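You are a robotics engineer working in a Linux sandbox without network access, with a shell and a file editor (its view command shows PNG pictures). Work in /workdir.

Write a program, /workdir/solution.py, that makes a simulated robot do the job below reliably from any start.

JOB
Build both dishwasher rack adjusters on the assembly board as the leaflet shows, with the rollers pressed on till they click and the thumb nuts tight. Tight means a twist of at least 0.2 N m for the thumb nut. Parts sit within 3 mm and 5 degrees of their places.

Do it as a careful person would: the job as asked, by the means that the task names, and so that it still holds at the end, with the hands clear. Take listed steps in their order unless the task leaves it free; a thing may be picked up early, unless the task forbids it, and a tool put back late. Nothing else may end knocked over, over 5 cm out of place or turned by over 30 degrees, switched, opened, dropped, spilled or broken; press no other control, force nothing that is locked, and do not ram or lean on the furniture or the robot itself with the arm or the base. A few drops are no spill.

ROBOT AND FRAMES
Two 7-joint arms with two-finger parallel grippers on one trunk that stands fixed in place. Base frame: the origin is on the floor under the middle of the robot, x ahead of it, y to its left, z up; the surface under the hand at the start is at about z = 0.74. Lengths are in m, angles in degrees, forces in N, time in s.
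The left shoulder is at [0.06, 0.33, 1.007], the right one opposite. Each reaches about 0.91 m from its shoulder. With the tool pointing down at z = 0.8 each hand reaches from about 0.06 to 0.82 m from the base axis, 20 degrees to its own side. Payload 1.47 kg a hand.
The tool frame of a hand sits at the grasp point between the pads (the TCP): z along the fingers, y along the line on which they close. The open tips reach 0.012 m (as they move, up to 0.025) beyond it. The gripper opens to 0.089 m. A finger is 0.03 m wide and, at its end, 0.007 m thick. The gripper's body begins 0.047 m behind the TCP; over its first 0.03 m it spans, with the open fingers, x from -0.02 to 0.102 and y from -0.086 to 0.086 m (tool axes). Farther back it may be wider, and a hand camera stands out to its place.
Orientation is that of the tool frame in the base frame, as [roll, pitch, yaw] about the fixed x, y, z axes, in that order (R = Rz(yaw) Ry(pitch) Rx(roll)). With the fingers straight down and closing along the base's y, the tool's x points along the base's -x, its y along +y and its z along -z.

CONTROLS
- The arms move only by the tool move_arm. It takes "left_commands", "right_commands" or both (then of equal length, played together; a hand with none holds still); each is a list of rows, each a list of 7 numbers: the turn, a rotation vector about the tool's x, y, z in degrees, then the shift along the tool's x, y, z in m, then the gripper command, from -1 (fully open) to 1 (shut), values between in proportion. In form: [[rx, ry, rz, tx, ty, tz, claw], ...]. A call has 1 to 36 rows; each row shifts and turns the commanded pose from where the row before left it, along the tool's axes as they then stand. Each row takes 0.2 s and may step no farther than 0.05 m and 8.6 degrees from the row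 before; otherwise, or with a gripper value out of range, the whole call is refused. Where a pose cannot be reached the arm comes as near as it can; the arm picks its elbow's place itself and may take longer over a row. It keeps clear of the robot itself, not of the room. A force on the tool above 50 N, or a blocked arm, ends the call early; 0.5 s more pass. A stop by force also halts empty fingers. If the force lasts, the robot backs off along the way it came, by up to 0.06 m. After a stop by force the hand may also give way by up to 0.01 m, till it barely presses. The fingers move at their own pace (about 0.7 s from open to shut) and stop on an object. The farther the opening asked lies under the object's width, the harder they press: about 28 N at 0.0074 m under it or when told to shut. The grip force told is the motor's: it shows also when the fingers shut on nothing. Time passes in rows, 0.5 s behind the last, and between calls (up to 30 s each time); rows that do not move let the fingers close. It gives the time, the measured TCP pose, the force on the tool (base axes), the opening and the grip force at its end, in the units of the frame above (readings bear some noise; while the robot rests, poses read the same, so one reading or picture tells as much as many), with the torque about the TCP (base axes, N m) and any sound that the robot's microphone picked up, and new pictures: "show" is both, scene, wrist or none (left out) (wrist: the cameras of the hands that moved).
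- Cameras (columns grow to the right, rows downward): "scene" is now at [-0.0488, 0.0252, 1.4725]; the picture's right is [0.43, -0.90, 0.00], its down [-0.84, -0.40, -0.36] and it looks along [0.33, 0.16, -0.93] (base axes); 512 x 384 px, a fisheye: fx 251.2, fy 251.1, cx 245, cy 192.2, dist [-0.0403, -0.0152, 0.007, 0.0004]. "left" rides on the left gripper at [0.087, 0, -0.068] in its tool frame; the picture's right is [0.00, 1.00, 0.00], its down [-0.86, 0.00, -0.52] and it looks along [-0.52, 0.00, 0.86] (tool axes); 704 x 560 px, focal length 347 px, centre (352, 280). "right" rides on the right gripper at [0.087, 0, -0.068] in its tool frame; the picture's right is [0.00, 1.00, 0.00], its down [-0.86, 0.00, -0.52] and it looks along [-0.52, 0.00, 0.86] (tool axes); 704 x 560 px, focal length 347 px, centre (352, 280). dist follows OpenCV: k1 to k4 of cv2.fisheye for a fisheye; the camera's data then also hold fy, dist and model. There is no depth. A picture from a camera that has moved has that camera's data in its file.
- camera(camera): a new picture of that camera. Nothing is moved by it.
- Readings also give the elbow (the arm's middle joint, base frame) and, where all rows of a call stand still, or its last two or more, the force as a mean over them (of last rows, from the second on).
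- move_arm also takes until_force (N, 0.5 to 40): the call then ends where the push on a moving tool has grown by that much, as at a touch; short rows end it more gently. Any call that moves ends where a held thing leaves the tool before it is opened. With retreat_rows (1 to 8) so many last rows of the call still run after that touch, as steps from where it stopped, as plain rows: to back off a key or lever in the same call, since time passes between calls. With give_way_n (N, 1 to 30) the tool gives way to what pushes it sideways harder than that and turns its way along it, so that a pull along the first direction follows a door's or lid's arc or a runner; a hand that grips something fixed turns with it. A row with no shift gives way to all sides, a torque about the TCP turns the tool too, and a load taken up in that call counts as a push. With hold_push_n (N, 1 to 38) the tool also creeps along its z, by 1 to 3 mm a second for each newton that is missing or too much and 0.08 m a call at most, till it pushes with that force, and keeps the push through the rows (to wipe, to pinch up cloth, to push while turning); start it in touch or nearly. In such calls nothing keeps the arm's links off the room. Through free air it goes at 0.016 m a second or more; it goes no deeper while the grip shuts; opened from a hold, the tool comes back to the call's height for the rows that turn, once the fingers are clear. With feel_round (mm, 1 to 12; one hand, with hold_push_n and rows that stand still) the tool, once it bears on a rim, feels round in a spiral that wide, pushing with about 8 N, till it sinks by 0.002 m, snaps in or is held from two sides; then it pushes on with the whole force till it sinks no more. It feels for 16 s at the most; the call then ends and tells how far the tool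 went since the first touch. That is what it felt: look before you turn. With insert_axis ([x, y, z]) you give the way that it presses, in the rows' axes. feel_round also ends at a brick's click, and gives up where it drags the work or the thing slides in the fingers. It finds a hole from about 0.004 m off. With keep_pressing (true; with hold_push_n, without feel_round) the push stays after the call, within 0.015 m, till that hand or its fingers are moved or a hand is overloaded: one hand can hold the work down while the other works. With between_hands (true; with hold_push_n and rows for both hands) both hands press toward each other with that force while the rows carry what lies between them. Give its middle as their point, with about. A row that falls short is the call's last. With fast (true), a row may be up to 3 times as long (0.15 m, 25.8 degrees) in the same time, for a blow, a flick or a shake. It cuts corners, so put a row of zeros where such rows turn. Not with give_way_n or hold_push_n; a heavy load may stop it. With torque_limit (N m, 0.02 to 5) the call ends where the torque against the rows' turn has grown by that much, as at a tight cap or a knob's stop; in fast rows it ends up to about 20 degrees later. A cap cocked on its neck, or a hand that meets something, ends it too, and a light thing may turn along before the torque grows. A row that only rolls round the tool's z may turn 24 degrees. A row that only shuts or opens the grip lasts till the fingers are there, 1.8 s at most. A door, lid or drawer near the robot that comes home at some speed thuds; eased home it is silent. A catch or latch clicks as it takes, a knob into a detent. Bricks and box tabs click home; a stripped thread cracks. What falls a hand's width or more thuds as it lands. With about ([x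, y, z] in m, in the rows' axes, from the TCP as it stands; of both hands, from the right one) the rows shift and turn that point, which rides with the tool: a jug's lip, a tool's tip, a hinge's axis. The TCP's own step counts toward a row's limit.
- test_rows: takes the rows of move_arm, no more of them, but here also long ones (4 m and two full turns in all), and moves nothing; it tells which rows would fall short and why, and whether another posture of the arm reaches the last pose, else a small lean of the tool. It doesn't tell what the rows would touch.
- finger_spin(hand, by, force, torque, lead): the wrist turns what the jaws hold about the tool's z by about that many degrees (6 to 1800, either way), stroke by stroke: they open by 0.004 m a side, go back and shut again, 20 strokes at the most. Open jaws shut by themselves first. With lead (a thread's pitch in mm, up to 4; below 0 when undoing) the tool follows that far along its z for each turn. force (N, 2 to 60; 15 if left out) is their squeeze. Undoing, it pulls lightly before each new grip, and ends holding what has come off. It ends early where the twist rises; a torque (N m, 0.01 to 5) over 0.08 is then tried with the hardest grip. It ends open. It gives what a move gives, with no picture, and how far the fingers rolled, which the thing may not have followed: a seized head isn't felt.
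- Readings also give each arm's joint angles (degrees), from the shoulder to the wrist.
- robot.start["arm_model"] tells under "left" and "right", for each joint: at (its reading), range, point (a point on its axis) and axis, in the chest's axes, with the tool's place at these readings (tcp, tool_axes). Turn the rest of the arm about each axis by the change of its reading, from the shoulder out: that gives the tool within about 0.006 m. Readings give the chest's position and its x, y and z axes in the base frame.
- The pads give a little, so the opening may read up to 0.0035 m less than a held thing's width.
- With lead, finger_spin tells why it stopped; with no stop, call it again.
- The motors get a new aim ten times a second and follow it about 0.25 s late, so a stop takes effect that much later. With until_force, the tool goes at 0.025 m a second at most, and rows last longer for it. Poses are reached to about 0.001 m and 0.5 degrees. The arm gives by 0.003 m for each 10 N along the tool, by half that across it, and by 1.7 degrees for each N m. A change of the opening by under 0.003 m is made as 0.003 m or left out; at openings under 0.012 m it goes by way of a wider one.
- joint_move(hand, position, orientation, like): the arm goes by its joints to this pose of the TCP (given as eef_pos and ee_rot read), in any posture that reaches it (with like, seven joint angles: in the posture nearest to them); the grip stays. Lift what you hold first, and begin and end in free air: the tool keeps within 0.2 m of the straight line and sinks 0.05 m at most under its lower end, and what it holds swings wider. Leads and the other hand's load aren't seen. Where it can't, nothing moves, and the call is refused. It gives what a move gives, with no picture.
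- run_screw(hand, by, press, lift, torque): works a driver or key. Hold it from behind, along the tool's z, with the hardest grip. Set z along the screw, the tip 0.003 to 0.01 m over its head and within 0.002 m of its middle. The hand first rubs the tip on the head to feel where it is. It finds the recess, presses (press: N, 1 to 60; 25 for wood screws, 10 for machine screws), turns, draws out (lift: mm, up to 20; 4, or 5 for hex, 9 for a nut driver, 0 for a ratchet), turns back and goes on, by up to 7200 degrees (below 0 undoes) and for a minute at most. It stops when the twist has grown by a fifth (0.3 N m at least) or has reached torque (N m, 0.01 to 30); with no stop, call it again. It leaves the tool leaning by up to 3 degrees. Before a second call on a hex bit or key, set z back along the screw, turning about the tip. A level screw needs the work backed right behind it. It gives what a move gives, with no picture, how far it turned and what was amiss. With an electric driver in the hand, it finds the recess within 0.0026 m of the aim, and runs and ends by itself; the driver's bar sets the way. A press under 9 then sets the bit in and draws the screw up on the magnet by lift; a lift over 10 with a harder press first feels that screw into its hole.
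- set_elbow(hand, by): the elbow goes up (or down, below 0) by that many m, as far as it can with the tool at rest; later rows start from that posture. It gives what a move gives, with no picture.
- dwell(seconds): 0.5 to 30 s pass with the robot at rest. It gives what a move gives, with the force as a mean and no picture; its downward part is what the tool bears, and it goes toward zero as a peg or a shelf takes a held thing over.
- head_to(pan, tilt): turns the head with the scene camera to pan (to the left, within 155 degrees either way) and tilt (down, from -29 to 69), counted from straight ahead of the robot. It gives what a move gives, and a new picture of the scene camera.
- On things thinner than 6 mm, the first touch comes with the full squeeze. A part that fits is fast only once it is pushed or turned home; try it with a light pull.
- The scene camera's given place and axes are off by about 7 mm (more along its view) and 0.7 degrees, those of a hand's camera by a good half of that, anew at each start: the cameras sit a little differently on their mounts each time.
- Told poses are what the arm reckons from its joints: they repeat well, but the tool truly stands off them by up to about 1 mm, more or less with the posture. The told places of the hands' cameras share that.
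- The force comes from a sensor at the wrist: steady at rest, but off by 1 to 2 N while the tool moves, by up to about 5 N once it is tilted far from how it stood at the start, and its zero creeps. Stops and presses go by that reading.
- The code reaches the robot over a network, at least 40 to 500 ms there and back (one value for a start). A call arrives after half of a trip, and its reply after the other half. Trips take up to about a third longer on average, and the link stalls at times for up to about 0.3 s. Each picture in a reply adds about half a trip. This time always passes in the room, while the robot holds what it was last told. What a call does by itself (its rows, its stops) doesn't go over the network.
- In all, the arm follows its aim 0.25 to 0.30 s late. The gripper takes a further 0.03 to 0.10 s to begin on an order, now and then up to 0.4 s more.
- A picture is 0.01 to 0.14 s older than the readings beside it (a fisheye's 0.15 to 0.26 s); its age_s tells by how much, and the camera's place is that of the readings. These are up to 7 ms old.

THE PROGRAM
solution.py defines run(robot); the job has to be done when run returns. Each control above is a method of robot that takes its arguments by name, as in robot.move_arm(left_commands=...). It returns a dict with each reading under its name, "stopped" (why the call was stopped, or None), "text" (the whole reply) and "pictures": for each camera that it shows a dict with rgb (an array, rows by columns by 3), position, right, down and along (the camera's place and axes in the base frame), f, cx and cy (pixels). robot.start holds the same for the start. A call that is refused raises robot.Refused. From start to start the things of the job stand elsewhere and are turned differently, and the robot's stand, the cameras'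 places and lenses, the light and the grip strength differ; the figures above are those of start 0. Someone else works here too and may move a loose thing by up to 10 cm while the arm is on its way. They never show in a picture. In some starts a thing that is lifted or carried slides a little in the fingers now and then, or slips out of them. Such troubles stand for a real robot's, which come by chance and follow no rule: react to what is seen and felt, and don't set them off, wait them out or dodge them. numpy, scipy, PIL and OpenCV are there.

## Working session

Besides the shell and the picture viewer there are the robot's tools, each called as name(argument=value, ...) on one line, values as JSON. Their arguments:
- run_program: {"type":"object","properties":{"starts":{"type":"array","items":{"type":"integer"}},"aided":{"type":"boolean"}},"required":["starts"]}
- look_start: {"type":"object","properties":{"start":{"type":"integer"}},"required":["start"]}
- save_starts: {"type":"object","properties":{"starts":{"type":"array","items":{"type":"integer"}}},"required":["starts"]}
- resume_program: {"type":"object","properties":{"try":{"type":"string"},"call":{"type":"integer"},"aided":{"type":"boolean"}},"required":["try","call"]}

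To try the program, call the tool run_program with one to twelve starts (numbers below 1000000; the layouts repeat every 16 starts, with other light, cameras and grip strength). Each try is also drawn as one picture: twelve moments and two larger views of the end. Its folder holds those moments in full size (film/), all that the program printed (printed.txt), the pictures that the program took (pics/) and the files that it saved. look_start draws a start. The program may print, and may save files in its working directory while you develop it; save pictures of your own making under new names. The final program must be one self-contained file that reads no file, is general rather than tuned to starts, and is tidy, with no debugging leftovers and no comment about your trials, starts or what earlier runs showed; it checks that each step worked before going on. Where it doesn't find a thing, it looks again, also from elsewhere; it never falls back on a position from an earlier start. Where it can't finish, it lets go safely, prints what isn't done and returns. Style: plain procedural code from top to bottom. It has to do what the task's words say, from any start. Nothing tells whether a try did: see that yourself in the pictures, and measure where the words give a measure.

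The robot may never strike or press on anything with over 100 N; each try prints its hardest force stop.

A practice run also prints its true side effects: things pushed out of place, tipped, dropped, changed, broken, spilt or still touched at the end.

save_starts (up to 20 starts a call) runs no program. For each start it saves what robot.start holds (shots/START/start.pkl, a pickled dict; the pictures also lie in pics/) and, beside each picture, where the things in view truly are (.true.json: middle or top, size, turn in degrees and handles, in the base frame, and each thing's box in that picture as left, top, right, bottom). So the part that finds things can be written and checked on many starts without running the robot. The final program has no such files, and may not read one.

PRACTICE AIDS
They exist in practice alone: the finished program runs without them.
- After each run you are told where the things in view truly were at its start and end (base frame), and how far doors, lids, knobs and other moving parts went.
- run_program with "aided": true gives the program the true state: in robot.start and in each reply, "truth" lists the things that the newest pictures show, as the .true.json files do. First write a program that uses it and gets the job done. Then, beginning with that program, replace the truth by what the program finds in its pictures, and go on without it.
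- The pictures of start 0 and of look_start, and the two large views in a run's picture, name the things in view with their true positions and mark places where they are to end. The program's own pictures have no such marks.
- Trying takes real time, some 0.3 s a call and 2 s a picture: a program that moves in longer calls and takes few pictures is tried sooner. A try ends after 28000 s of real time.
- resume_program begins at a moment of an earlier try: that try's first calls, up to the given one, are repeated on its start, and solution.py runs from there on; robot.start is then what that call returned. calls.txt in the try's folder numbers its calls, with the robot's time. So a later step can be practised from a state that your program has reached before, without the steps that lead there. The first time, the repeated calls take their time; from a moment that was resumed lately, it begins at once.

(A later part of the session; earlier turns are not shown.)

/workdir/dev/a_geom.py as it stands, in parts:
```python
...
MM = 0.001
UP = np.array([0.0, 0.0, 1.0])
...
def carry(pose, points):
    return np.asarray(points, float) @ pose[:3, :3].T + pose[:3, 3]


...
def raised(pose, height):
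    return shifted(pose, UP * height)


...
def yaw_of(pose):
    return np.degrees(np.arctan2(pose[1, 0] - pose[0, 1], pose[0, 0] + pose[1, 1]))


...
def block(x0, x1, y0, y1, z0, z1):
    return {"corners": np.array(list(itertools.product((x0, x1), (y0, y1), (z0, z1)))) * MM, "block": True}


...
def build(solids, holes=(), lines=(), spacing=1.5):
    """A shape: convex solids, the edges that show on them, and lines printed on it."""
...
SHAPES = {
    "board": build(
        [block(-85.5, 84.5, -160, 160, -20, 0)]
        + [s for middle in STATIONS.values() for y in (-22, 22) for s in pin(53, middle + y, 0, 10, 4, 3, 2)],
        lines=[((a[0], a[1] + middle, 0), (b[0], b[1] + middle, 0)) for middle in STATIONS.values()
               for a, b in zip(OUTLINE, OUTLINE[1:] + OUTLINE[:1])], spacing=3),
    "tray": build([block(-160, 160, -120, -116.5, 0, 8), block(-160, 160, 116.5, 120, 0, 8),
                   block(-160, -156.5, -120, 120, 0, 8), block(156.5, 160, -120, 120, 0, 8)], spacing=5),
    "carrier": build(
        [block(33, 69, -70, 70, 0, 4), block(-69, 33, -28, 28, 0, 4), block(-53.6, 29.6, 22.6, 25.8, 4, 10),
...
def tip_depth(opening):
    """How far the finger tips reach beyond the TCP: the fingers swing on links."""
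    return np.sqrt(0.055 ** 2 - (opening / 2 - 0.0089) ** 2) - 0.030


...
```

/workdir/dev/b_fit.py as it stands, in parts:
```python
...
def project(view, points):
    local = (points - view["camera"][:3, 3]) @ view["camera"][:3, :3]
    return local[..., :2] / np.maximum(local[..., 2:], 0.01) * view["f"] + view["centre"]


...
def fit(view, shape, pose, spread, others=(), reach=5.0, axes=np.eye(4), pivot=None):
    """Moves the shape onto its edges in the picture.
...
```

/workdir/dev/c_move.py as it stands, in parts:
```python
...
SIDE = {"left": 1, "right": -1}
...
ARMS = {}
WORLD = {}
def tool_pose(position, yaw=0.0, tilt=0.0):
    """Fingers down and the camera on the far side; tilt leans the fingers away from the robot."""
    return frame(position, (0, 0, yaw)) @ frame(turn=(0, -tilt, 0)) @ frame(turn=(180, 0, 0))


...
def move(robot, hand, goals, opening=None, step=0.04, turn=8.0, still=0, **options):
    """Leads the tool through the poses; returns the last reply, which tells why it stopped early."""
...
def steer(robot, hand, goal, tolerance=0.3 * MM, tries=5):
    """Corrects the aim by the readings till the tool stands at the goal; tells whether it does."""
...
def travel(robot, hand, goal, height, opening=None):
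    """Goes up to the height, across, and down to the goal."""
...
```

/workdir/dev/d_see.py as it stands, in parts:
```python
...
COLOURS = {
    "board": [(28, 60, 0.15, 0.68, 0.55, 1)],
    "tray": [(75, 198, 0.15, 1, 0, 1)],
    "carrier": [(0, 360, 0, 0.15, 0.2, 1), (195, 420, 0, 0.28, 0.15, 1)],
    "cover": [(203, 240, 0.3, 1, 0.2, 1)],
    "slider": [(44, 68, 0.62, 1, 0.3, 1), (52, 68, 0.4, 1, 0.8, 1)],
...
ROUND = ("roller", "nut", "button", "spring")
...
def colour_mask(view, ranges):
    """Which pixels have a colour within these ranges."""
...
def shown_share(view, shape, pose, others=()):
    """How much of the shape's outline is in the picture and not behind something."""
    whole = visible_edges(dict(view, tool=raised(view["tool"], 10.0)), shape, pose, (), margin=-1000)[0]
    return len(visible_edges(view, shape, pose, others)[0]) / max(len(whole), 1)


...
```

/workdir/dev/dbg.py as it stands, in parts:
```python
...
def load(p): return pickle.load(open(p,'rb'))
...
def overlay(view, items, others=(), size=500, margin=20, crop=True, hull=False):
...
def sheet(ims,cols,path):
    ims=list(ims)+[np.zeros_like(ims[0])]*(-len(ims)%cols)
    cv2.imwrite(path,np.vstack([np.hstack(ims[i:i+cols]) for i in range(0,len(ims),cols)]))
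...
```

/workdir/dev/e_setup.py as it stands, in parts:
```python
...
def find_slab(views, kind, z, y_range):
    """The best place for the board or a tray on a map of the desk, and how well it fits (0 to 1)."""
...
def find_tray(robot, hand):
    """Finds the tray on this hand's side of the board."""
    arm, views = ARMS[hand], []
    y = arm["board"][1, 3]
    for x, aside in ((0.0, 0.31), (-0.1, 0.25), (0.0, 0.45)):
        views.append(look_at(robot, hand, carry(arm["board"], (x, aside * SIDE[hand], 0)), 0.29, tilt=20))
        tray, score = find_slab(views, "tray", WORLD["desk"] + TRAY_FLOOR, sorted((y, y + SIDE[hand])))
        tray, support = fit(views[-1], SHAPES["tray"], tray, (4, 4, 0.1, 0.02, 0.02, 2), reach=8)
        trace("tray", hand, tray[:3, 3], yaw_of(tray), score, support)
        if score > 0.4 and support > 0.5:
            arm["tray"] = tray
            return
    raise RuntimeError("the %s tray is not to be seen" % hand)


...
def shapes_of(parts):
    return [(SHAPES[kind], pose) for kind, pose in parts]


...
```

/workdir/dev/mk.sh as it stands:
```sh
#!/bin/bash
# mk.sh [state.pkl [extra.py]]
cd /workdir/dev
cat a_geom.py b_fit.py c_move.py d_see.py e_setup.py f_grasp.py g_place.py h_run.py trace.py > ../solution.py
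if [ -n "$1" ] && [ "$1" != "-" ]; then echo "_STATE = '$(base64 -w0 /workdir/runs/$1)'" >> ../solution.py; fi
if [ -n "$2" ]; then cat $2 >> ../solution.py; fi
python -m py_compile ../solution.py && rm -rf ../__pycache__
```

View /tmp/s.png

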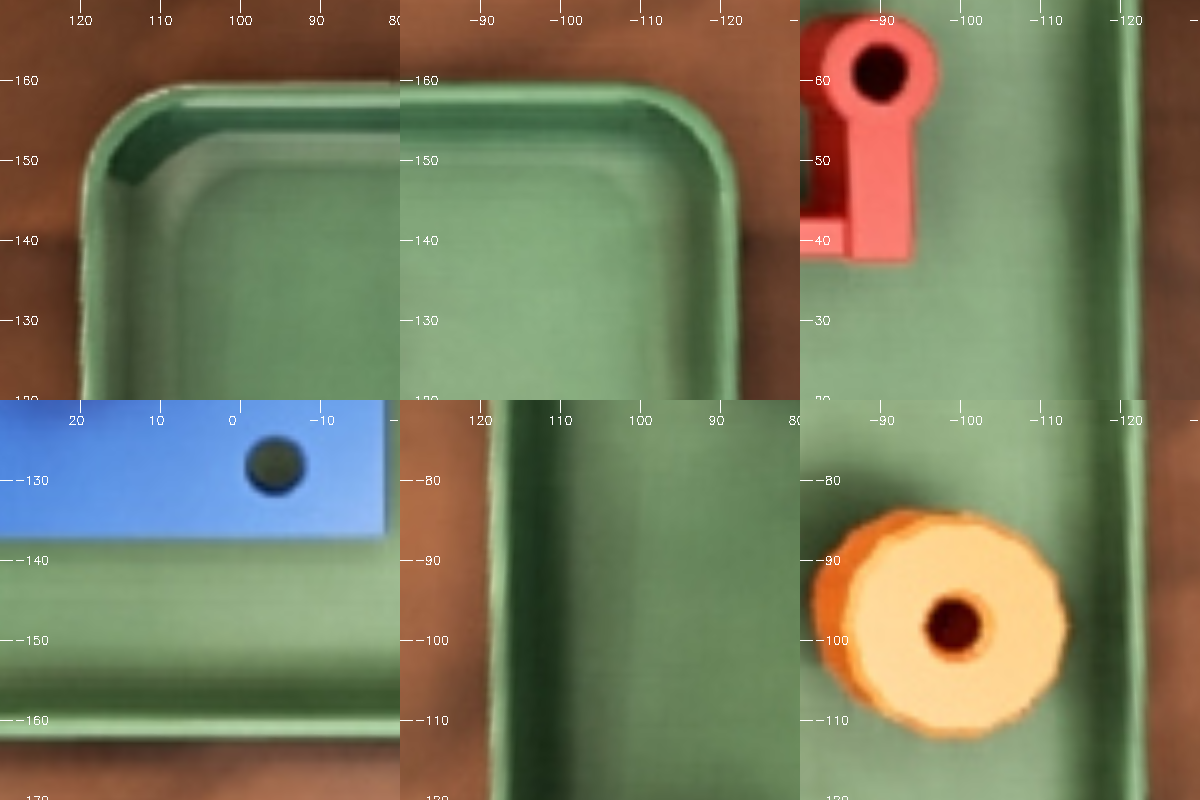

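```bash
cd /workdir/dev; python - <<'E'
s=open('a_geom.py').read()
a=s.index('    "tray": build'); b=s.index('    "carrier": build')
s=s[:a]+'''    "tray": build([block(-160, 160, -120, -116.5, 0, 10), block(-160, 160, 116.5, 120, 0, 10),
                   block(-160, -156.5, -120, 120, 0, 10), block(156.5, 160, -120, 120, 0, 10)], spacing=5),
    "tray outline": build([block(-160, 160, -120, 120, 9.5, 10)], spacing=5),
'''+s[b:]
open('a_geom.py','w').write(s)
s=open('e_setup.py').read()
s=s.replace('''        tray, support = fit(views[-1], SHAPES["tray"], tray, (4, 4, 0.1, 0.02, 0.02, 2), reach=8)
''','''        patch = cv2.GaussianBlur(colour_mask(views[-1], COLOURS["tray"]) * np.float32(255), (0, 0), 1.0)
        tray, support = fit(dict(views[-1], smooth=np.dstack([patch] * 3)), SHAPES["tray outline"], tray,
                            (6, 6, 0.01, 0.01, 0.01, 3), reach=14)
''').replace('score > 0.4 and support > 0.5','score > 0.3 and support > 0.45')
open('e_setup.py','w').write(s)
E
cat > /tmp/b.py <<'E'
for f in ('a_geom','b_fit','c_move','d_see','e_setup','f_grasp','g_place','dbg'): exec(open(f+'.py').read())
for s in (0,1,7,10,14):
  for hand,ii in (('left',(10,11)),('right',(17,18))):
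    vs=[lv(f'005_start{s}',i) for i in ii]
    ARMS.update(lv(f'005_start{s}',18)['ARMS']); arm=ARMS[hand]; WORLD['desk']=arm['board'][2,3]-0.02
    y=arm['board'][1,3]
    tray,score=find_slab(vs,'tray',WORLD['desk']+.004,sorted((y,y+SIDE[hand])))
    o=[]
    for v in vs:
        patch = cv2.GaussianBlur(colour_mask(v, COLOURS["tray"]) * np.float32(255), (0, 0), 1.0)
        t2,sup=fit(dict(v,smooth=np.dstack([patch]*3)),SHAPES['tray outline'],tray,(6,6,.01,.01,.01,3),reach=14)
        o+=[t2[:2,3].round(4),round(yaw_of(t2),2),round(sup,2)]
    print(s,hand,round(score,2),*o)
E
python /tmp/b.py; ./mk.sh
```

```text
0 left 0.48 [0.665  0.3251] -0.07 0.92 [0.665  0.3248] -0.11 1.0
0 right 0.47 [ 0.6651 -0.2968] 0.11 0.91 [ 0.6649 -0.2965] 0.02 0.98
1 left 0.5 [0.7011 0.2196] -0.26 0.77 [0.7015 0.2193] -0.24 0.68
1 right 0.46 [ 0.6998 -0.4015] 0.19 0.9 [ 0.6993 -0.4011] 0.01 0.98
7 left 0.47 [0.6734 0.3954] -0.31 0.77 [0.6742 0.3957] 0.04 0.53
7 right 0.49 [ 0.6708 -0.2258] 1.81 0.87 [ 0.6701 -0.2253] 1.65 0.89
10 left 0.48 [0.6733 0.4753] -2.21 0.87 [0.6737 0.4759] -1.56 0.5
10 right 0.49 [ 0.6657 -0.1556] 0.11 0.91 [ 0.6657 -0.1549] 0.01 0.97
14 left 0.46 [0.6671 0.2535] -0.15 0.86 [0.6673 0.2533] -0.04 0.68
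14 right 0.49 [ 0.666 -0.366] 0.07 0.88 [ 0.6659 -0.3658] -0.1 1.0
```

run_program(starts=[0])

```text
start 0: the program ran to its end; ended at 209 s after 122 calls; force stops 0; side effects: none; picture: runs/006_start0/film.png
truly, at the start (base frame, m): assembly board middle [0.692, 0.014, 0.755], turned -90.0 degrees; adjuster carrier middle [0.736, 0.324, 0.762], turned -90.0 degrees; toothed slider middle [0.696, 0.4, 0.751], turned -90.0 degrees; ratchet pawl middle [0.72, 0.243, 0.751], turned -90.0 degrees; button spring middle [0.666, 0.24, 0.749], turned -90.0 degrees; adjuster button middle [0.618, 0.24, 0.752], turned -90.0 degrees; adjuster cover middle [0.582, 0.336, 0.752], turned -90.0 degrees; adjuster carrier middle [0.736, -0.296, 0.762], turned -90.0 degrees; toothed slider middle [0.696, -0.22, 0.751], turned -90.0 degrees; ratchet pawl middle [0.72, -0.376, 0.751], turned -90.0 degrees; button spring middle [0.666, -0.38, 0.749], turned -90.0 degrees; adjuster button middle [0.618, -0.38, 0.752], turned -90.0 degrees; adjuster cover middle [0.582, -0.284, 0.752], turned -90.0 degrees; rail roller middle [0.616, 0.404, 0.752], turned -90.0 degrees; thumb nut middle [0.571, 0.234, 0.756], turned -90.0 degrees; rail roller middle [0.537, 0.422, 0.752], turned -111.0 degrees
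truly, at the end (base frame, m): assembly board middle [0.692, 0.014, 0.755], turned -90.0 degrees; adjuster carrier middle [0.692, 0.092, 0.778], turned -90.0 degrees; toothed slider middle [0.696, 0.399, 0.751], turned -90.0 degrees; ratchet pawl middle [0.72, 0.243, 0.751], turned -90.0 degrees; button spring middle [0.666, 0.24, 0.749], turned -90.0 degrees; adjuster button middle [0.618, 0.24, 0.752], turned -90.0 degrees; adjuster cover middle [0.582, 0.336, 0.752], turned -90.0 degrees; adjuster carrier middle [0.736, -0.296, 0.762], turned -90.0 degrees; toothed slider middle [0.696, -0.22, 0.751], turned -90.0 degrees; button spring middle [0.666, -0.38, 0.749], turned -90.0 degrees; adjuster button middle [0.618, -0.38, 0.752], turned -90.0 degrees; adjuster cover middle [0.582, -0.284, 0.752], turned -90.0 degrees; rail roller middle [0.616, 0.404, 0.752], turned -90.0 degrees; thumb nut middle [0.571, 0.234, 0.756], turned -90.0 degrees; rail roller middle [0.537, 0.422, 0.752], turned -111.0 degrees; rail roller middle [0.616, -0.216, 0.752], turned -90.0 degrees
Traceback (most recent call last):
  File "solution.py", line 1083, in run
    _run(robot)
    ~~~~^^^^^^^
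  File "solution.py", line 1023, in run
    work(robot)
    ~~~~^^^^^^^
  File "solution.py", line 1034, in work
    install(robot, hand, kind, seat)
    ~~~~~~~^^^^^^^^^^^^^^^^^^^^^^^^^
  File "solution.py", line 957, in install
    raise RuntimeError("no %s for the %s adjuster is to be had" % (kind, hand))
RuntimeError: no carrier for the right adjuster is to be had
```

```bash
cd /workdir; cut -c1-330 runs/006_start0/trace.txt | grep -v "calibration view" | head -70
```

```text
6s c3 p0 mount [0.09 -0.00 -0.07] [-24.38 -24.37 87.51]
11s c6 p0 mount [0.09 0.00 -0.07] [-24.44 -24.40 87.57]
21s c12 p2 board [0.6930 0.0120 0.7600] 0 0.9668
41s c23 p7 calibration left [-2.22 1.53 0.16 -0.01 -0.20 0.14 -2.24 2.87 -0.47 -0.06] 1.576 0.3074
46s c26 p8 tray left [0.6653 0.3255 0.7435] -0.04501 0.5259 0.9206
54s c30 p10 survey left 1 [('carrier', 0.7353, 0.3248, 0), ('cover', 0.5812, 0.3367, 0), ('slider', 0.6952, 0.4031, 0), ('pawl', 0.7268, 0.2387, 0), ('roller', 0.6153, 0.4049, 0), ('roller', 0.5356, 0.4234, 0), ('nut', 0.5702, 0.2344, 0), ('nut', 0.5331, 0.2685, 0), ('button', 0.6172, 0.2403, 0), ('spring', 0.6653, 0.2402, 0)]
79s c44 p15 calibration right [0.52 1.48 2.15 -0.28 0.33 0.12 -1.93 1.61 0.75 0.07] 1.003 0.2994
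84s c47 p16 tray right [0.6657 -0.2969 0.7447] 0.0873 0.5089 0.8834
92s c51 p18 survey right 1 [('carrier', 0.736, -0.2959, 0), ('cover', 0.5815, -0.2844, 0), ('slider', 0.6957, -0.2178, 0), ('pawl', 0.7276, -0.3822, 0), ('roller', 0.6156, -0.2162, 0), ('roller', 0.5505, -0.2164, 0), ('nut', 0.5708, -0.3864, 0), ('nut', 0.5336, -0.3524, 0), ('spring', 0.666, -0.3805, 0), ('button', 0.6179, -0.38
95s c52 p18 === begin left carrier
95s c52 p18 plan carrier 4.974e-07 0.7 10 -0.03874 -0.05893 0.066 0.062
98s c54 p19 seen carrier [-0.44 -0.26 0.00] 0.0277
107s c60 p19 lower None [-0.17 -0.23 -0.44] [-0.30 0.30 -0.10] []
110s c63 p19 shut carrier 0.056 28.2 [-0.15 0.06 0.57] [0.39 -0.17 0.13] [-30.3, 58.9, 44.6, 79.9, -49.4, 50.2, 26.1]
110s c64 p20 gripped 0.716 [0.27 0.11 0.18] [0.00 -0.01 -0.04]
115s c66 p20 arrived 0.056 [-0.05 0.12 -0.64]
115s c67 p21 held carrier 0.892 [0.4518 0.0068 -0.9225] [0.20 0.12 -0.10] station 0.8768 [-0.14 -0.52 0.18] [-0.00 -0.00 -0.16]
121s c72 p21 line up [-0.34 -0.77 -0.35] -0.05557 False [-0.14 0.43 0.05] [-9.7, 56.6, 46.4, 79.1, -51.3, 55.5, 48.0]
124s c73 p21 lower stopped in row 12 (left hand): the force on the tool changed by as much as was asked; the commanded pose now lies on the row's line, as far along as the tool got [0.33 0.15 1.89] [-0.30 -0.20 0.40] []
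125s c74 p21 down carrier [0.4418 0.2704 0.8466] [-0.28 -0.14 0.39] [0.07 -0.04 -0.01]
125s c74 p21 === down left carrier
128s c79 p23 placed carrier 0.8759 [0.4317 -0.3991 0.9572] [0.30 0.04 -0.48]
128s c79 p23 === begin right carrier
131s c80 p23 plan carrier 1.58e-06 0.7 10 0.1019 0.07357 0.066 0.062
143s c87 p26 survey right 1 [('carrier', 0.7355, -0.2962, 0), ('cover', 0.5815, -0.2841, 0), ('slider', 0.6953, -0.2182, 0), ('pawl', 0.7271, -0.3825, 0), ('roller', 0.6155, -0.2159, 0), ('roller', 0.5504, -0.2159, 0), ('nut', 0.5707, -0.3863, 0), ('nut', 0.5336, -0.3522, 0), ('spring', 0.666, -0.3804, 0), ('button', 0.6178, -0.
143s c87 p26 plan carrier 7.832e-07 0.7 10 0.04919 0.07357 0.066 0.062
156s c94 p29 survey right 1 [('carrier', 0.7355, -0.2961, 0), ('cover', 0.5815, -0.2845, 0), ('slider', 0.6953, -0.218, 0), ('pawl', 0.7271, -0.3824, 0), ('roller', 0.6155, -0.2162, 0), ('roller', 0.5504, -0.2163, 0), ('nut', 0.5706, -0.3867, 0), ('nut', 0.5335, -0.3525, 0), ('spring', 0.6659, -0.3808, 0), ('button', 0.6178, -0.
156s c94 p29 plan carrier 1.058e-06 0.7 10 0.07187 0.07357 0.066 0.062
169s c101 p32 survey right 1 [('carrier', 0.7358, -0.2961, 0), ('cover', 0.5814, -0.2841, 0), ('slider', 0.6956, -0.2181, 0), ('pawl', 0.7274, -0.3823, 0), ('roller', 0.6155, -0.2159, 0), ('roller', 0.5504, -0.2159, 0), ('nut', 0.5706, -0.3863, 0), ('nut', 0.5335, -0.3521, 0), ('spring', 0.666, -0.3804, 0), ('button', 0.6177, -0
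169s c101 p32 plan carrier 1.176e-06 0.7 10 0.07968 0.07357 0.066 0.062
182s c108 p35 survey right 1 [('carrier', 0.7358, -0.2962, 0), ('cover', 0.5816, -0.2841, 0), ('slider', 0.6955, -0.2182, 0), ('pawl', 0.7274, -0.3826, 0), ('roller', 0.6156, -0.2159, 0), ('roller', 0.5506, -0.216, 0), ('nut', 0.5708, -0.3862, 0), ('nut', 0.5337, -0.3522, 0), ('spring', 0.6661, -0.3804, 0), ('button', 0.6179, -0
182s c108 p35 plan carrier 1.435e-06 0.7 10 0.09452 0.07357 0.066 0.062
196s c115 p38 survey right 1 [('carrier', 0.7357, -0.2964, 0), ('cover', 0.5816, -0.2843, 0), ('slider', 0.6956, -0.2183, 0), ('pawl', 0.7274, -0.3826, 0), ('roller', 0.6157, -0.2161, 0), ('roller', 0.5506, -0.2162, 0), ('nut', 0.5708, -0.3865, 0), ('nut', 0.5337, -0.3524, 0), ('spring', 0.6662, -0.3806, 0), ('button', 0.618, -0
196s c115 p38 plan carrier 8.32e-07 0.7 10 0.05393 0.07357 0.066 0.062
209s c122 p41 survey right 1 [('carrier', 0.7357, -0.2964, 0), ('cover', 0.5815, -0.2842, 0), ('slider', 0.6955, -0.2183, 0), ('pawl', 0.7273, -0.3827, 0), ('roller', 0.6155, -0.2159, 0), ('roller', 0.5504, -0.216, 0), ('nut', 0.5706, -0.3862, 0), ('nut', 0.5335, -0.3522, 0), ('button', 0.6178, -0.3805, 0), ('spring', 0.666, -0.
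209s c122 p41 Traceback (most recent call last):
  File "solution.py", line 1083, in run
    _run(robot)
    ~~~~^^^^^^^
  File "solution.py", line 1023, in run
    work(robot)
    ~~~~^^^^^^^
  File "solution.py", line 1034, in work
    install(robot, hand, kind, seat)
    ~~~~~~~^^^^^^^^^^^^^^^^^^^^^^^^^
  File "solution.py", line 957, in install
    raise RuntimeError("no %s for the %s adjuster is to be had" % (kind, hand))
RuntimeError: no carrier for the right adjuster is to be had
```

```bash
cd /workdir/dev; cat > all.py <<'E'
for f in ('a_geom','b_fit','c_move','d_see','e_setup','f_grasp','g_place','dbg'): exec(open('/workdir/dev/'+f+'.py').read())
import time,sys
np.set_printoptions(precision=4, suppress=True, linewidth=250)
def trace(*a): print(*[round(float(x),4) if isinstance(x,(float,np.floating)) else x for x in a])
def use(run,i):
    v=lv(run,i); ARMS.update(v['ARMS']); WORLD.update(v['WORLD']); return v
E
cat > show.py <<'E'
exec(open('/workdir/dev/all.py').read())
# show.py run zoom n1 n2 ...
run,zoom=sys.argv[1],float(sys.argv[2]); ims=[]
for i in sys.argv[3:]:
    v=lv(run,int(i)); im=v['rgb'][:,:,::-1].copy()
    if zoom>1:
        c=project(v,carry(v['tool'],(0,0,0.032))); k=zoom*500/560
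        im=cv2.warpAffine(im,np.array([[k,0,250-k*c[0]],[0,k,250-k*c[1]]]),(500,500),flags=cv2.INTER_CUBIC)
    else: im=cv2.resize(im,(587,467),interpolation=cv2.INTER_AREA)
    cv2.putText(im,i,(5,20),0,.7,(255,0,255),2); ims.append(im)
sheet(ims,min(3,len(ims)) if len(ims)!=4 else 2,'/tmp/s.png')
E
python show.py 006 1 19 21 22 24; cat > /tmp/a.py <<'E'
exec(open('/workdir/dev/all.py').read())
v=use('006',24); parts=ARMS['right']['loose']
for kind,pose in parts:
    others=shapes_of(p for p in parts if p[1] is not pose)
    print(kind,shown_share(v,SHAPES[kind],pose,others),fit(v,SHAPES[kind],pose,(2,2,.1,.05,.05,1),others)[1],project(v,pose[:3,3]))
E
python /tmp/a.py; grep -A22 "## c73" ../runs/006_start0/replies.txt
```

```text
carrier 1.0 0.7732919254658385 [343.4772 322.6288]
cover 0.459954233409611 0.8140703517587939 [327.6066 544.9267]
slider 0.3055555555555556 0.8850574712643678 [186.4292 395.5908]
pawl 0.33482142857142855 0.9868421052631579 [529.695 337.681]
roller 0.871313672922252 0.5396341463414634 [208.1105 507.6633]
roller 0.0 0.0 [223.7822 577.1398]
nut 0.08620689655172414 1.0 [490.32   554.4889]
nut 0.0 0.0 [431.5014 590.7097]
spring 0.0 0.0 [504.9623 439.0247]
button 0.7758620689655172 0.7480916030534351 [491.9744 502.4462]
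## c73 move_arm {'left_commands': 12, 'until_force': 3.0} 
time_s: 123.6
left_eef_pos: [0.6963, 0.092, 0.7842]
left_ee_rot: [179.8, -10.1, -0.1]
left_ft_force: [-0.3, -0.2, 0.4]
left_moment: [0.06, -0.04, 0.0]
left_grip_width: 0.056
left_grasp_force: 27.8
left_joint angles: [-9.5, 57.5, 45.6, 79.3, -51.8, 54.1, 48.1]
left_elbow: [0.329, 0.3369, 1.1331]
right_eef_pos: [0.5801, -0.3007, 0.9294]
right_ee_rot: [179.9, -10.0, -0.2]
right_ft_force: [-0.2, 0.2, -0.3]
right_moment: [-0.04, -0.04, -0.01]
right_grip_width: 0.0887
right_grasp_force: 0.2
right_joint angles: [-68.7, 20.3, 77.2, 118.9, -28.1, 49.4, 23.4]
right_elbow: [0.1488, -0.4158, 1.278]
left joints allow a turn about the tool's z of: [230.0, -180.0]
chest position: [-0.0003, -0.0001, 1.007]
chest axes: [[1.0, 0.0, 0.0], [0.0, 1.0, 0.0], [0.0, 0.0, 1.0]]
head pan, tilt: [25.4, 68.8]
stopped in row 12 (left hand): the force on the tool changed by as much as was asked; the commanded pose now lies on the row's line, as far along as the tool got
```

View /tmp/s.png

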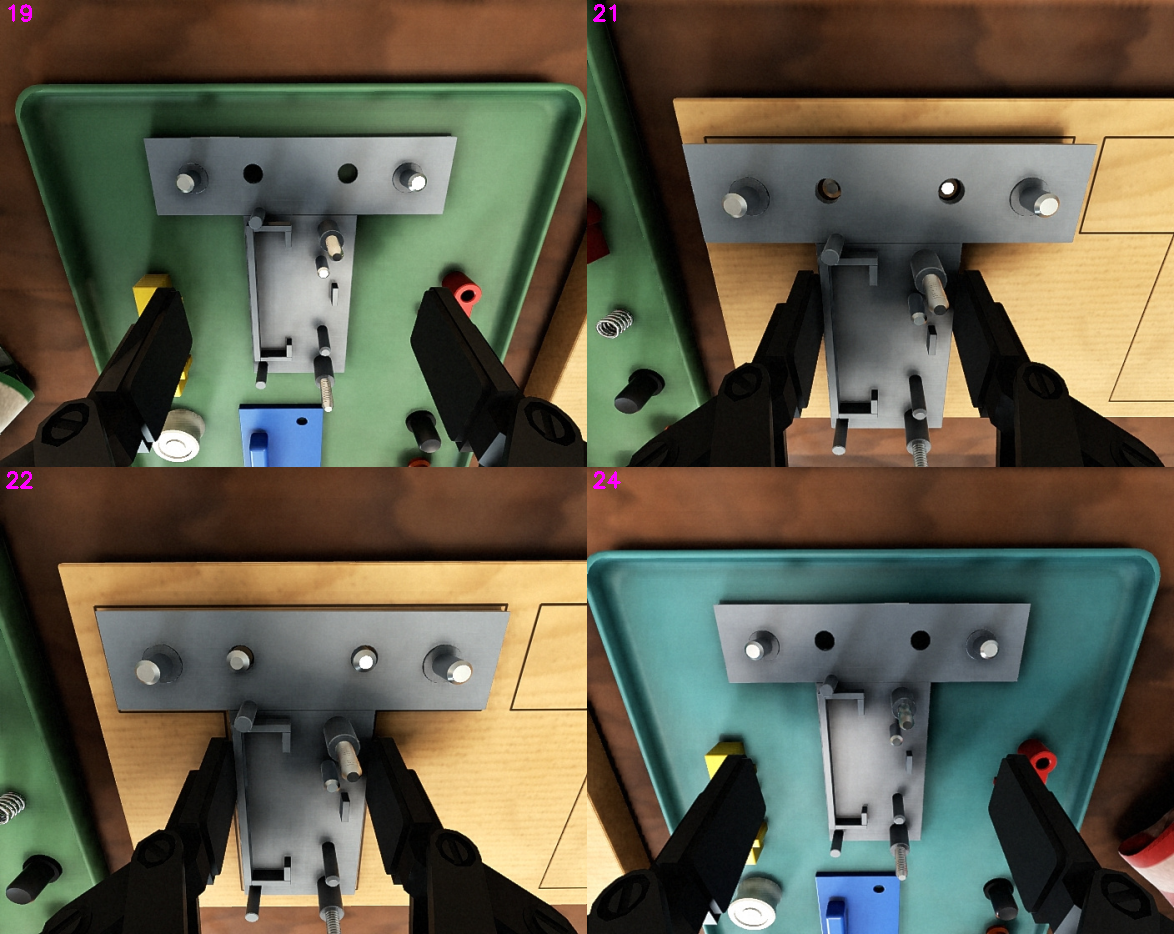

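```bash
cd /workdir/dev; cat > /tmp/a.py <<'E'
exec(open('/workdir/dev/all.py').read())
plate=build([block(33,69,-70,70,3.95,4),block(-69,33,-28,28,3.95,4)],holes=[(53,22,4,4.5),(53,-22,4,4.5)],spacing=2)
for i in (8,9,19,23,16,17,24):
    v=use('006',i); arm=ARMS[v['hand']]
    if i==23: P=arm['station']
    else:
        A=lv('006',19)['ARMS'][v['hand']]; P=[p for k,p in A['loose'] if k=='carrier'][0]
    out=[]
    for sh in (SHAPES['carrier'],plate):
        p,s=fit(v,sh,P,(2,2,3,.01,.01,1)); out+=[((p[:3,3]-P[:3,3])/MM).round(2),round(s,2)]
    if i==23:
        p,s=fit(v,SHAPES['board'],arm['board'],(2,2,3,.01,.01,1),[(SHAPES['carrier'],P)]); out+=['board',((p[:3,3]-arm['board'][:3,3])/MM).round(2),round(s,2)]
    print(i,v['hand'],*out)
v=use('006',22); P=ARMS['left']['station']
p,s=fit(v,SHAPES['carrier'],P,(2,2,3,.01,.01,1))
sheet([overlay(v,[(SHAPES['carrier'],p)],size=1100,margin=5)],1,'/tmp/s.png')
E
python /tmp/a.py; grep "calibration view" ../runs/006_start0/trace.txt | cut -c1-90
```

```text
8 left [0.12 0.47 0.95] 0.81 [0.17 0.54 0.94] 0.91
9 left [-0.08  0.    1.08] 0.88 [-0.01  0.06  1.06] 0.93
19 left [-0.28 -0.24  1.06] 0.9 [-0.22 -0.18  1.06] 0.89
23 left [ 0.46 -0.45  1.08] 0.87 [ 0.59 -0.47  1.14] 0.77 board [-0.02 -0.37 -0.06] 0.76
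16 right [-0.01 -0.53  0.9 ] 0.8 [ 0.13 -0.74  0.62] 0.9
17 right [-0.11  0.01  1.2 ] 0.82 [-0.01 -0.16  0.94] 0.89
24 right [-0.41 -0.15  1.23] 0.89 [-0.36 -0.28  1.22] 0.93
25s c14 p3 calibration view left 0.928 [0.6939 0.0157 0.7590] [-0.18 -0.41 0.10] [4.6, 54.
30s c16 p4 calibration view left 0.9454 [0.6925 0.0121 0.7600] [-0.21 0.30 0.08] [-11.0, 2
33s c19 p5 calibration view left 0.9028 [0.6926 0.0119 0.7592] [-0.15 -0.75 0.17] [-6.2, 5
37s c21 p6 calibration view left 0.8446 [0.6886 0.0130 0.7584] [0.08 -0.47 0.10] [-18.4, 5
41s c23 p7 calibration view left 0.8664 [0.6914 0.0115 0.7600] [-0.24 0.02 0.07] [-27.1, 3
61s c33 p11 calibration view right 0.9289 [0.6936 0.0110 0.7614] [-0.03 -0.61 0.06] [8.8, 
66s c36 p12 calibration view right 0.9331 [0.6930 0.0153 0.7639] [0.33 -0.06 0.24] [-7.3, 
70s c39 p13 calibration view right 0.9246 [0.6944 0.0152 0.7623] [0.37 -0.87 0.01] [-2.7, 
74s c41 p14 calibration view right 0.8924 [0.6902 0.0171 0.7619] [0.21 -0.37 0.05] [-14.4,
79s c44 p15 calibration view right 0.8826 [0.6929 0.0161 0.7631] [0.50 -0.25 0.19] [-23.3,
```

View /tmp/s.png

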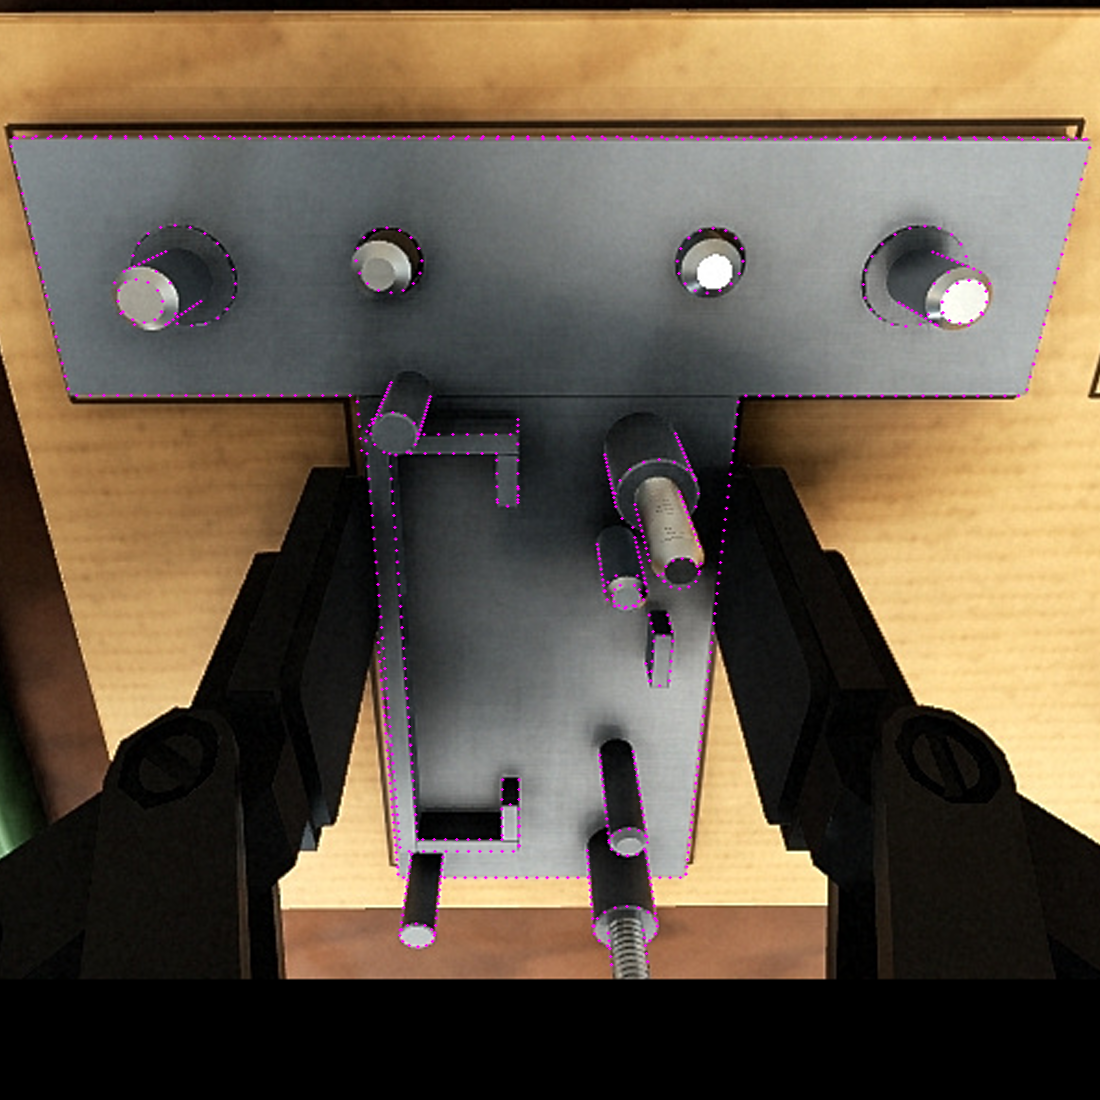

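```bash
cd /workdir/dev; python - <<'E'
import json,glob
seen={}
for f in glob.glob('/workdir/shots/0/pics/*.true.json'):
    d=json.load(open(f))
    for t in (d if isinstance(d,list) else d.get('things',d)):
        seen.setdefault(t['name'],t)
for k,t in seen.items(): print(k,{a:b for a,b in t.items() if a not in('name','box')})
E
cat > /tmp/a.py <<'E'
exec(open('/workdir/dev/all.py').read())
res={}
for i in (8,9,10,19,16,17,18,24):
    v=use('006',i); arm=ARMS[v['hand']]
    parts=lv('006',19)['ARMS'][v['hand']]['loose']
    for k,P in parts:
        o=shapes_of(p for p in parts if p[1] is not P)
        if shown_share(v,SHAPES[k],P,o)<0.8: continue
        p,s=fit(v,SHAPES[k],P,(2,2,.01,.01,.01,.01 if k in ROUND else 1),o)
        ray=P[:3,3]+UP*SHAPES[k]['height']/2-v['camera'][:3,3]
        res.setdefault((v['hand'],k,round(P[0,3],2)),[]).append((p[:2,3],ray[:2]/ray[2]))
for key,r in res.items():
    if len(r)<3: continue
    A=np.vstack([np.c_[np.eye(2),-sl] for _,sl in r]); b=np.concatenate([p for p,_ in r])
    x,rs,_,_=np.linalg.lstsq(A,b,rcond=None); print(key,len(r),'dz %.2f'%(x[2]/MM),'rms %.2f'%(np.sqrt(rs[0]/len(b))/MM))
E
python /tmp/a.py
```

```text
assembly board {'centre': [0.692, 0.014, 0.755], 'size': [0.32, 0.17, 0.03], 'yaw': -90.0, 'tilt': 0, 'foot_top_z': [0.74, 0.77]}
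adjuster carrier {'centre': [0.736, 0.324, 0.762], 'size': [0.14, 0.138, 0.036], 'yaw': -90.0, 'tilt': 0, 'foot_top_z': [0.744, 0.78]}
toothed slider {'centre': [0.696, 0.4, 0.751], 'size': [0.018, 0.076, 0.014], 'yaw': -90.0, 'tilt': 0, 'foot_top_z': [0.744, 0.758]}
ratchet pawl {'centre': [0.72, 0.243, 0.751], 'size': [0.024, 0.03, 0.014], 'yaw': -90.0, 'tilt': 0, 'foot_top_z': [0.744, 0.758]}
button spring {'centre': [0.666, 0.24, 0.749], 'size': [0.012, 0.012, 0.011], 'yaw': -90.0, 'tilt': 0, 'foot_top_z': [0.744, 0.755]}
adjuster button {'centre': [0.618, 0.24, 0.752], 'size': [0.02, 0.02, 0.017], 'yaw': -90.0, 'tilt': 0, 'foot_top_z': [0.744, 0.761]}
adjuster cover {'centre': [0.582, 0.336, 0.752], 'size': [0.056, 0.106, 0.016], 'yaw': -90.0, 'tilt': 0, 'foot_top_z': [0.744, 0.76]}
rail roller {'centre': [0.616, 0.404, 0.752], 'size': [0.03, 0.03, 0.016], 'yaw': -90.0, 'tilt': 0, 'foot_top_z': [0.744, 0.76]}
thumb nut {'centre': [0.571, 0.234, 0.756], 'size': [0.026, 0.026, 0.024], 'yaw': -90.0, 'tilt': 0, 'foot_top_z': [0.744, 0.768]}
('left', 'carrier', np.float64(0.74)) 3 dz 1.06 rms 0.20
('left', 'cover', np.float64(0.58)) 3 dz 1.46 rms 0.27
('left', 'nut', np.float64(0.57)) 3 dz 0.85 rms 0.19
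('left', 'nut', np.float64(0.53)) 3 dz 0.80 rms 0.21
('left', 'button', np.float64(0.62)) 3 dz 0.77 rms 0.17
('left', 'spring', np.float64(0.67)) 3 dz 0.59 rms 0.34
('right', 'carrier', np.float64(0.74)) 3 dz 1.10 rms 0.15
('right', 'cover', np.float64(0.58)) 3 dz 1.66 rms 0.19
('right', 'roller', np.float64(0.62)) 3 dz 0.50 rms 0.09
('right', 'roller', np.float64(0.55)) 3 dz 0.59 rms 0.20
('right', 'nut', np.float64(0.57)) 3 dz 0.98 rms 0.17
('right', 'nut', np.float64(0.53)) 3 dz 1.14 rms 0.16
('right', 'spring', np.float64(0.67)) 3 dz 0.69 rms 0.15
```

```bash
cd /workdir/dev; cat > x1.py <<'E'
def resumed(robot, loc):
    hand='left'; arm=ARMS[hand]; S=arm['station']; L=dict(arm['loose']); fl=arm['tray'][2,3]
    def probe(name,P,x,y,h,n=2):
        p=carry(P,(x*MM,y*MM,h*MM)); g=tool_pose(p+UP*tip_depth(0.0),0,0)
        travel(robot,hand,raised(g,.004),g[2,3]+0.045,0.0); steer(robot,hand,raised(g,.004),.5*MM,2)
        move(robot,hand,[raised(arm['aim'],-.007)],step=.0006,until_force=2)
        o=[]
        for k in range(n):
            move(robot,hand,[raised(arm['aim'],-.001)],still=3)
            o+=[np.array([(arm['pose'][2,3]-tip_depth(0.0)-P[2,3])/MM,(arm['aim'][2,3]-tip_depth(0.0)-P[2,3])/MM,arm['force'][2]])]
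        trace(name,h,*o,arm['opening'])
    probe('board',S,-20,-52,0); probe('plate',S,-12,-2,4); probe('wall',S,-12,24,10); probe('pawl pin',S,-3,-11,18)
    probe('post',S,-36,-13,21.5); probe('stud',S,-60,-14,35.7); probe('cover post',S,-66,22,19); probe('axle',S,51,50,17.4)
    T=arm['tray']
    probe('floor',T,30,0,0); probe('rim',T,0,-118,10); probe('slider',L['slider'],0,0,14); probe('pawl',L['pawl'],-8,0,14)
    probe('spring',L['spring'],0,0,11,4); probe('button',L['button'],0,0,17); probe('nut',L['nut'],0,0,24); probe('cover',L['cover'],0,-8,4)
    probe('rib',L['cover'],0,15,16); probe('roller',L['roller'],0,0,16)
E
./mk.sh 006_start0/c0079.pkl x1.py
```

```text
(no output)
```

resume_program(try="006_start0", call=79)

```text
start 0: the program ran to its end; ended at 295 s after 107 calls; force stops 0; side effects: adj roller1 is still touched; picture: runs/007_start0/film.png
truly, at the start (base frame, m): assembly board middle [0.692, 0.014, 0.755], turned -90.0 degrees; adjuster carrier middle [0.736, 0.324, 0.762], turned -90.0 degrees; toothed slider middle [0.696, 0.4, 0.751], turned -90.0 degrees; ratchet pawl middle [0.72, 0.243, 0.751], turned -90.0 degrees; button spring middle [0.666, 0.24, 0.749], turned -90.0 degrees; adjuster button middle [0.618, 0.24, 0.752], turned -90.0 degrees; adjuster cover middle [0.582, 0.336, 0.752], turned -90.0 degrees; adjuster carrier middle [0.736, -0.296, 0.762], turned -90.0 degrees; toothed slider middle [0.696, -0.22, 0.751], turned -90.0 degrees; ratchet pawl middle [0.72, -0.376, 0.751], turned -90.0 degrees; button spring middle [0.666, -0.38, 0.749], turned -90.0 degrees; adjuster button middle [0.618, -0.38, 0.752], turned -90.0 degrees; adjuster cover middle [0.582, -0.284, 0.752], turned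 -90.0 degrees; rail roller middle [0.616, 0.404, 0.752], turned -90.0 degrees; thumb nut middle [0.571, 0.234, 0.756], turned -90.0 degrees; rail roller middle [0.537, 0.422, 0.752], turned -111.0 degrees
truly, at the end (base frame, m): assembly board middle [0.692, 0.014, 0.755], turned -90.0 degrees; adjuster carrier middle [0.691, 0.092, 0.778], turned -90.0 degrees; toothed slider middle [0.696, 0.399, 0.751], turned -90.0 degrees; ratchet pawl middle [0.721, 0.243, 0.751], turned -90.0 degrees; button spring middle [0.667, 0.239, 0.749], turned -90.0 degrees; adjuster button middle [0.618, 0.24, 0.752], turned -90.0 degrees; adjuster cover middle [0.582, 0.335, 0.752], turned -90.0 degrees; adjuster carrier middle [0.736, -0.296, 0.762], turned -90.0 degrees; toothed slider middle [0.696, -0.22, 0.751], turned -90.0 degrees; ratchet pawl middle [0.72, -0.376, 0.751], turned -90.0 degrees; button spring middle [0.666, -0.38, 0.749], turned -90.0 degrees; adjuster button middle [0.618, -0.38, 0.752], turned -90.0 degrees; adjuster cover middle [0.582, -0.284, 0.752], turned -90.0 degrees; rail roller middle [0.616, 0.404, 0.752], turned -90.0 degrees; thumb nut middle [0.571, 0.234, 0.756], turned -90.0 degrees; rail roller middle [0.616, -0.216, 0.752], turned -90.0 degrees
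```

```bash
cd /workdir; d=$(ls -dt runs/* | head -1); echo $d; cut -c1-200 $d/trace.txt
```

```text
runs/007_start0
138s c86 p23 board 0 [-0.01 -1.01 2.07] [-0.01 -2.01 4.02] 0
149s c93 p23 plate 4 [5.29 4.29 2.06] [5.19 3.29 4.06] 0
159s c100 p23 wall 10 [10.99 10.09 2.11] [10.99 9.09 4.13] 0
167s c105 p23 pawl pin 18 [19.19 18.19 2.20] [19.09 17.19 3.63] 0
174s c110 p23 post 21.5 [23.29 22.39 2.14] [23.29 21.39 3.52] 0
182s c115 p23 stud 35.7 [36.29 35.29 2.13] [36.19 34.29 4.33] 0
190s c120 p23 cover post 19 [20.09 19.09 2.19] [19.99 18.09 4.08] 0
198s c125 p23 axle 17.4 [18.19 17.19 1.99] [18.09 16.19 3.91] 0
209s c132 p23 floor 0 [0.19 -0.81 2.11] [0.19 -1.81 3.53] 0
218s c138 p23 rim 10 [10.29 9.29 2.31] [10.29 8.29 4.60] 0
230s c145 p23 slider 14 [14.19 13.19 2.13] [14.09 12.19 4.30] 0
239s c150 p23 pawl 14 [13.99 13.09 2.04] [13.99 12.09 4.23] 0
250s c157 p23 spring 11 [11.39 10.39 2.09] [11.29 9.39 4.37] [11.29 8.39 6.11] [11.29 7.39 7.72] 0
260s c164 p23 button 17 [17.29 16.39 2.50] [17.29 15.39 4.99] 0
268s c169 p23 nut 24 [24.29 23.29 2.67] [24.29 22.29 5.28] 0
277s c175 p23 cover 4 [4.19 3.19 2.78] [4.19 2.19 5.27] 0
285s c180 p23 rib 16 [16.19 15.19 2.85] [16.19 14.19 4.43] 0
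295s c186 p23 roller 16 [16.49 15.59 2.41] [16.49 14.59 4.91] 0
```

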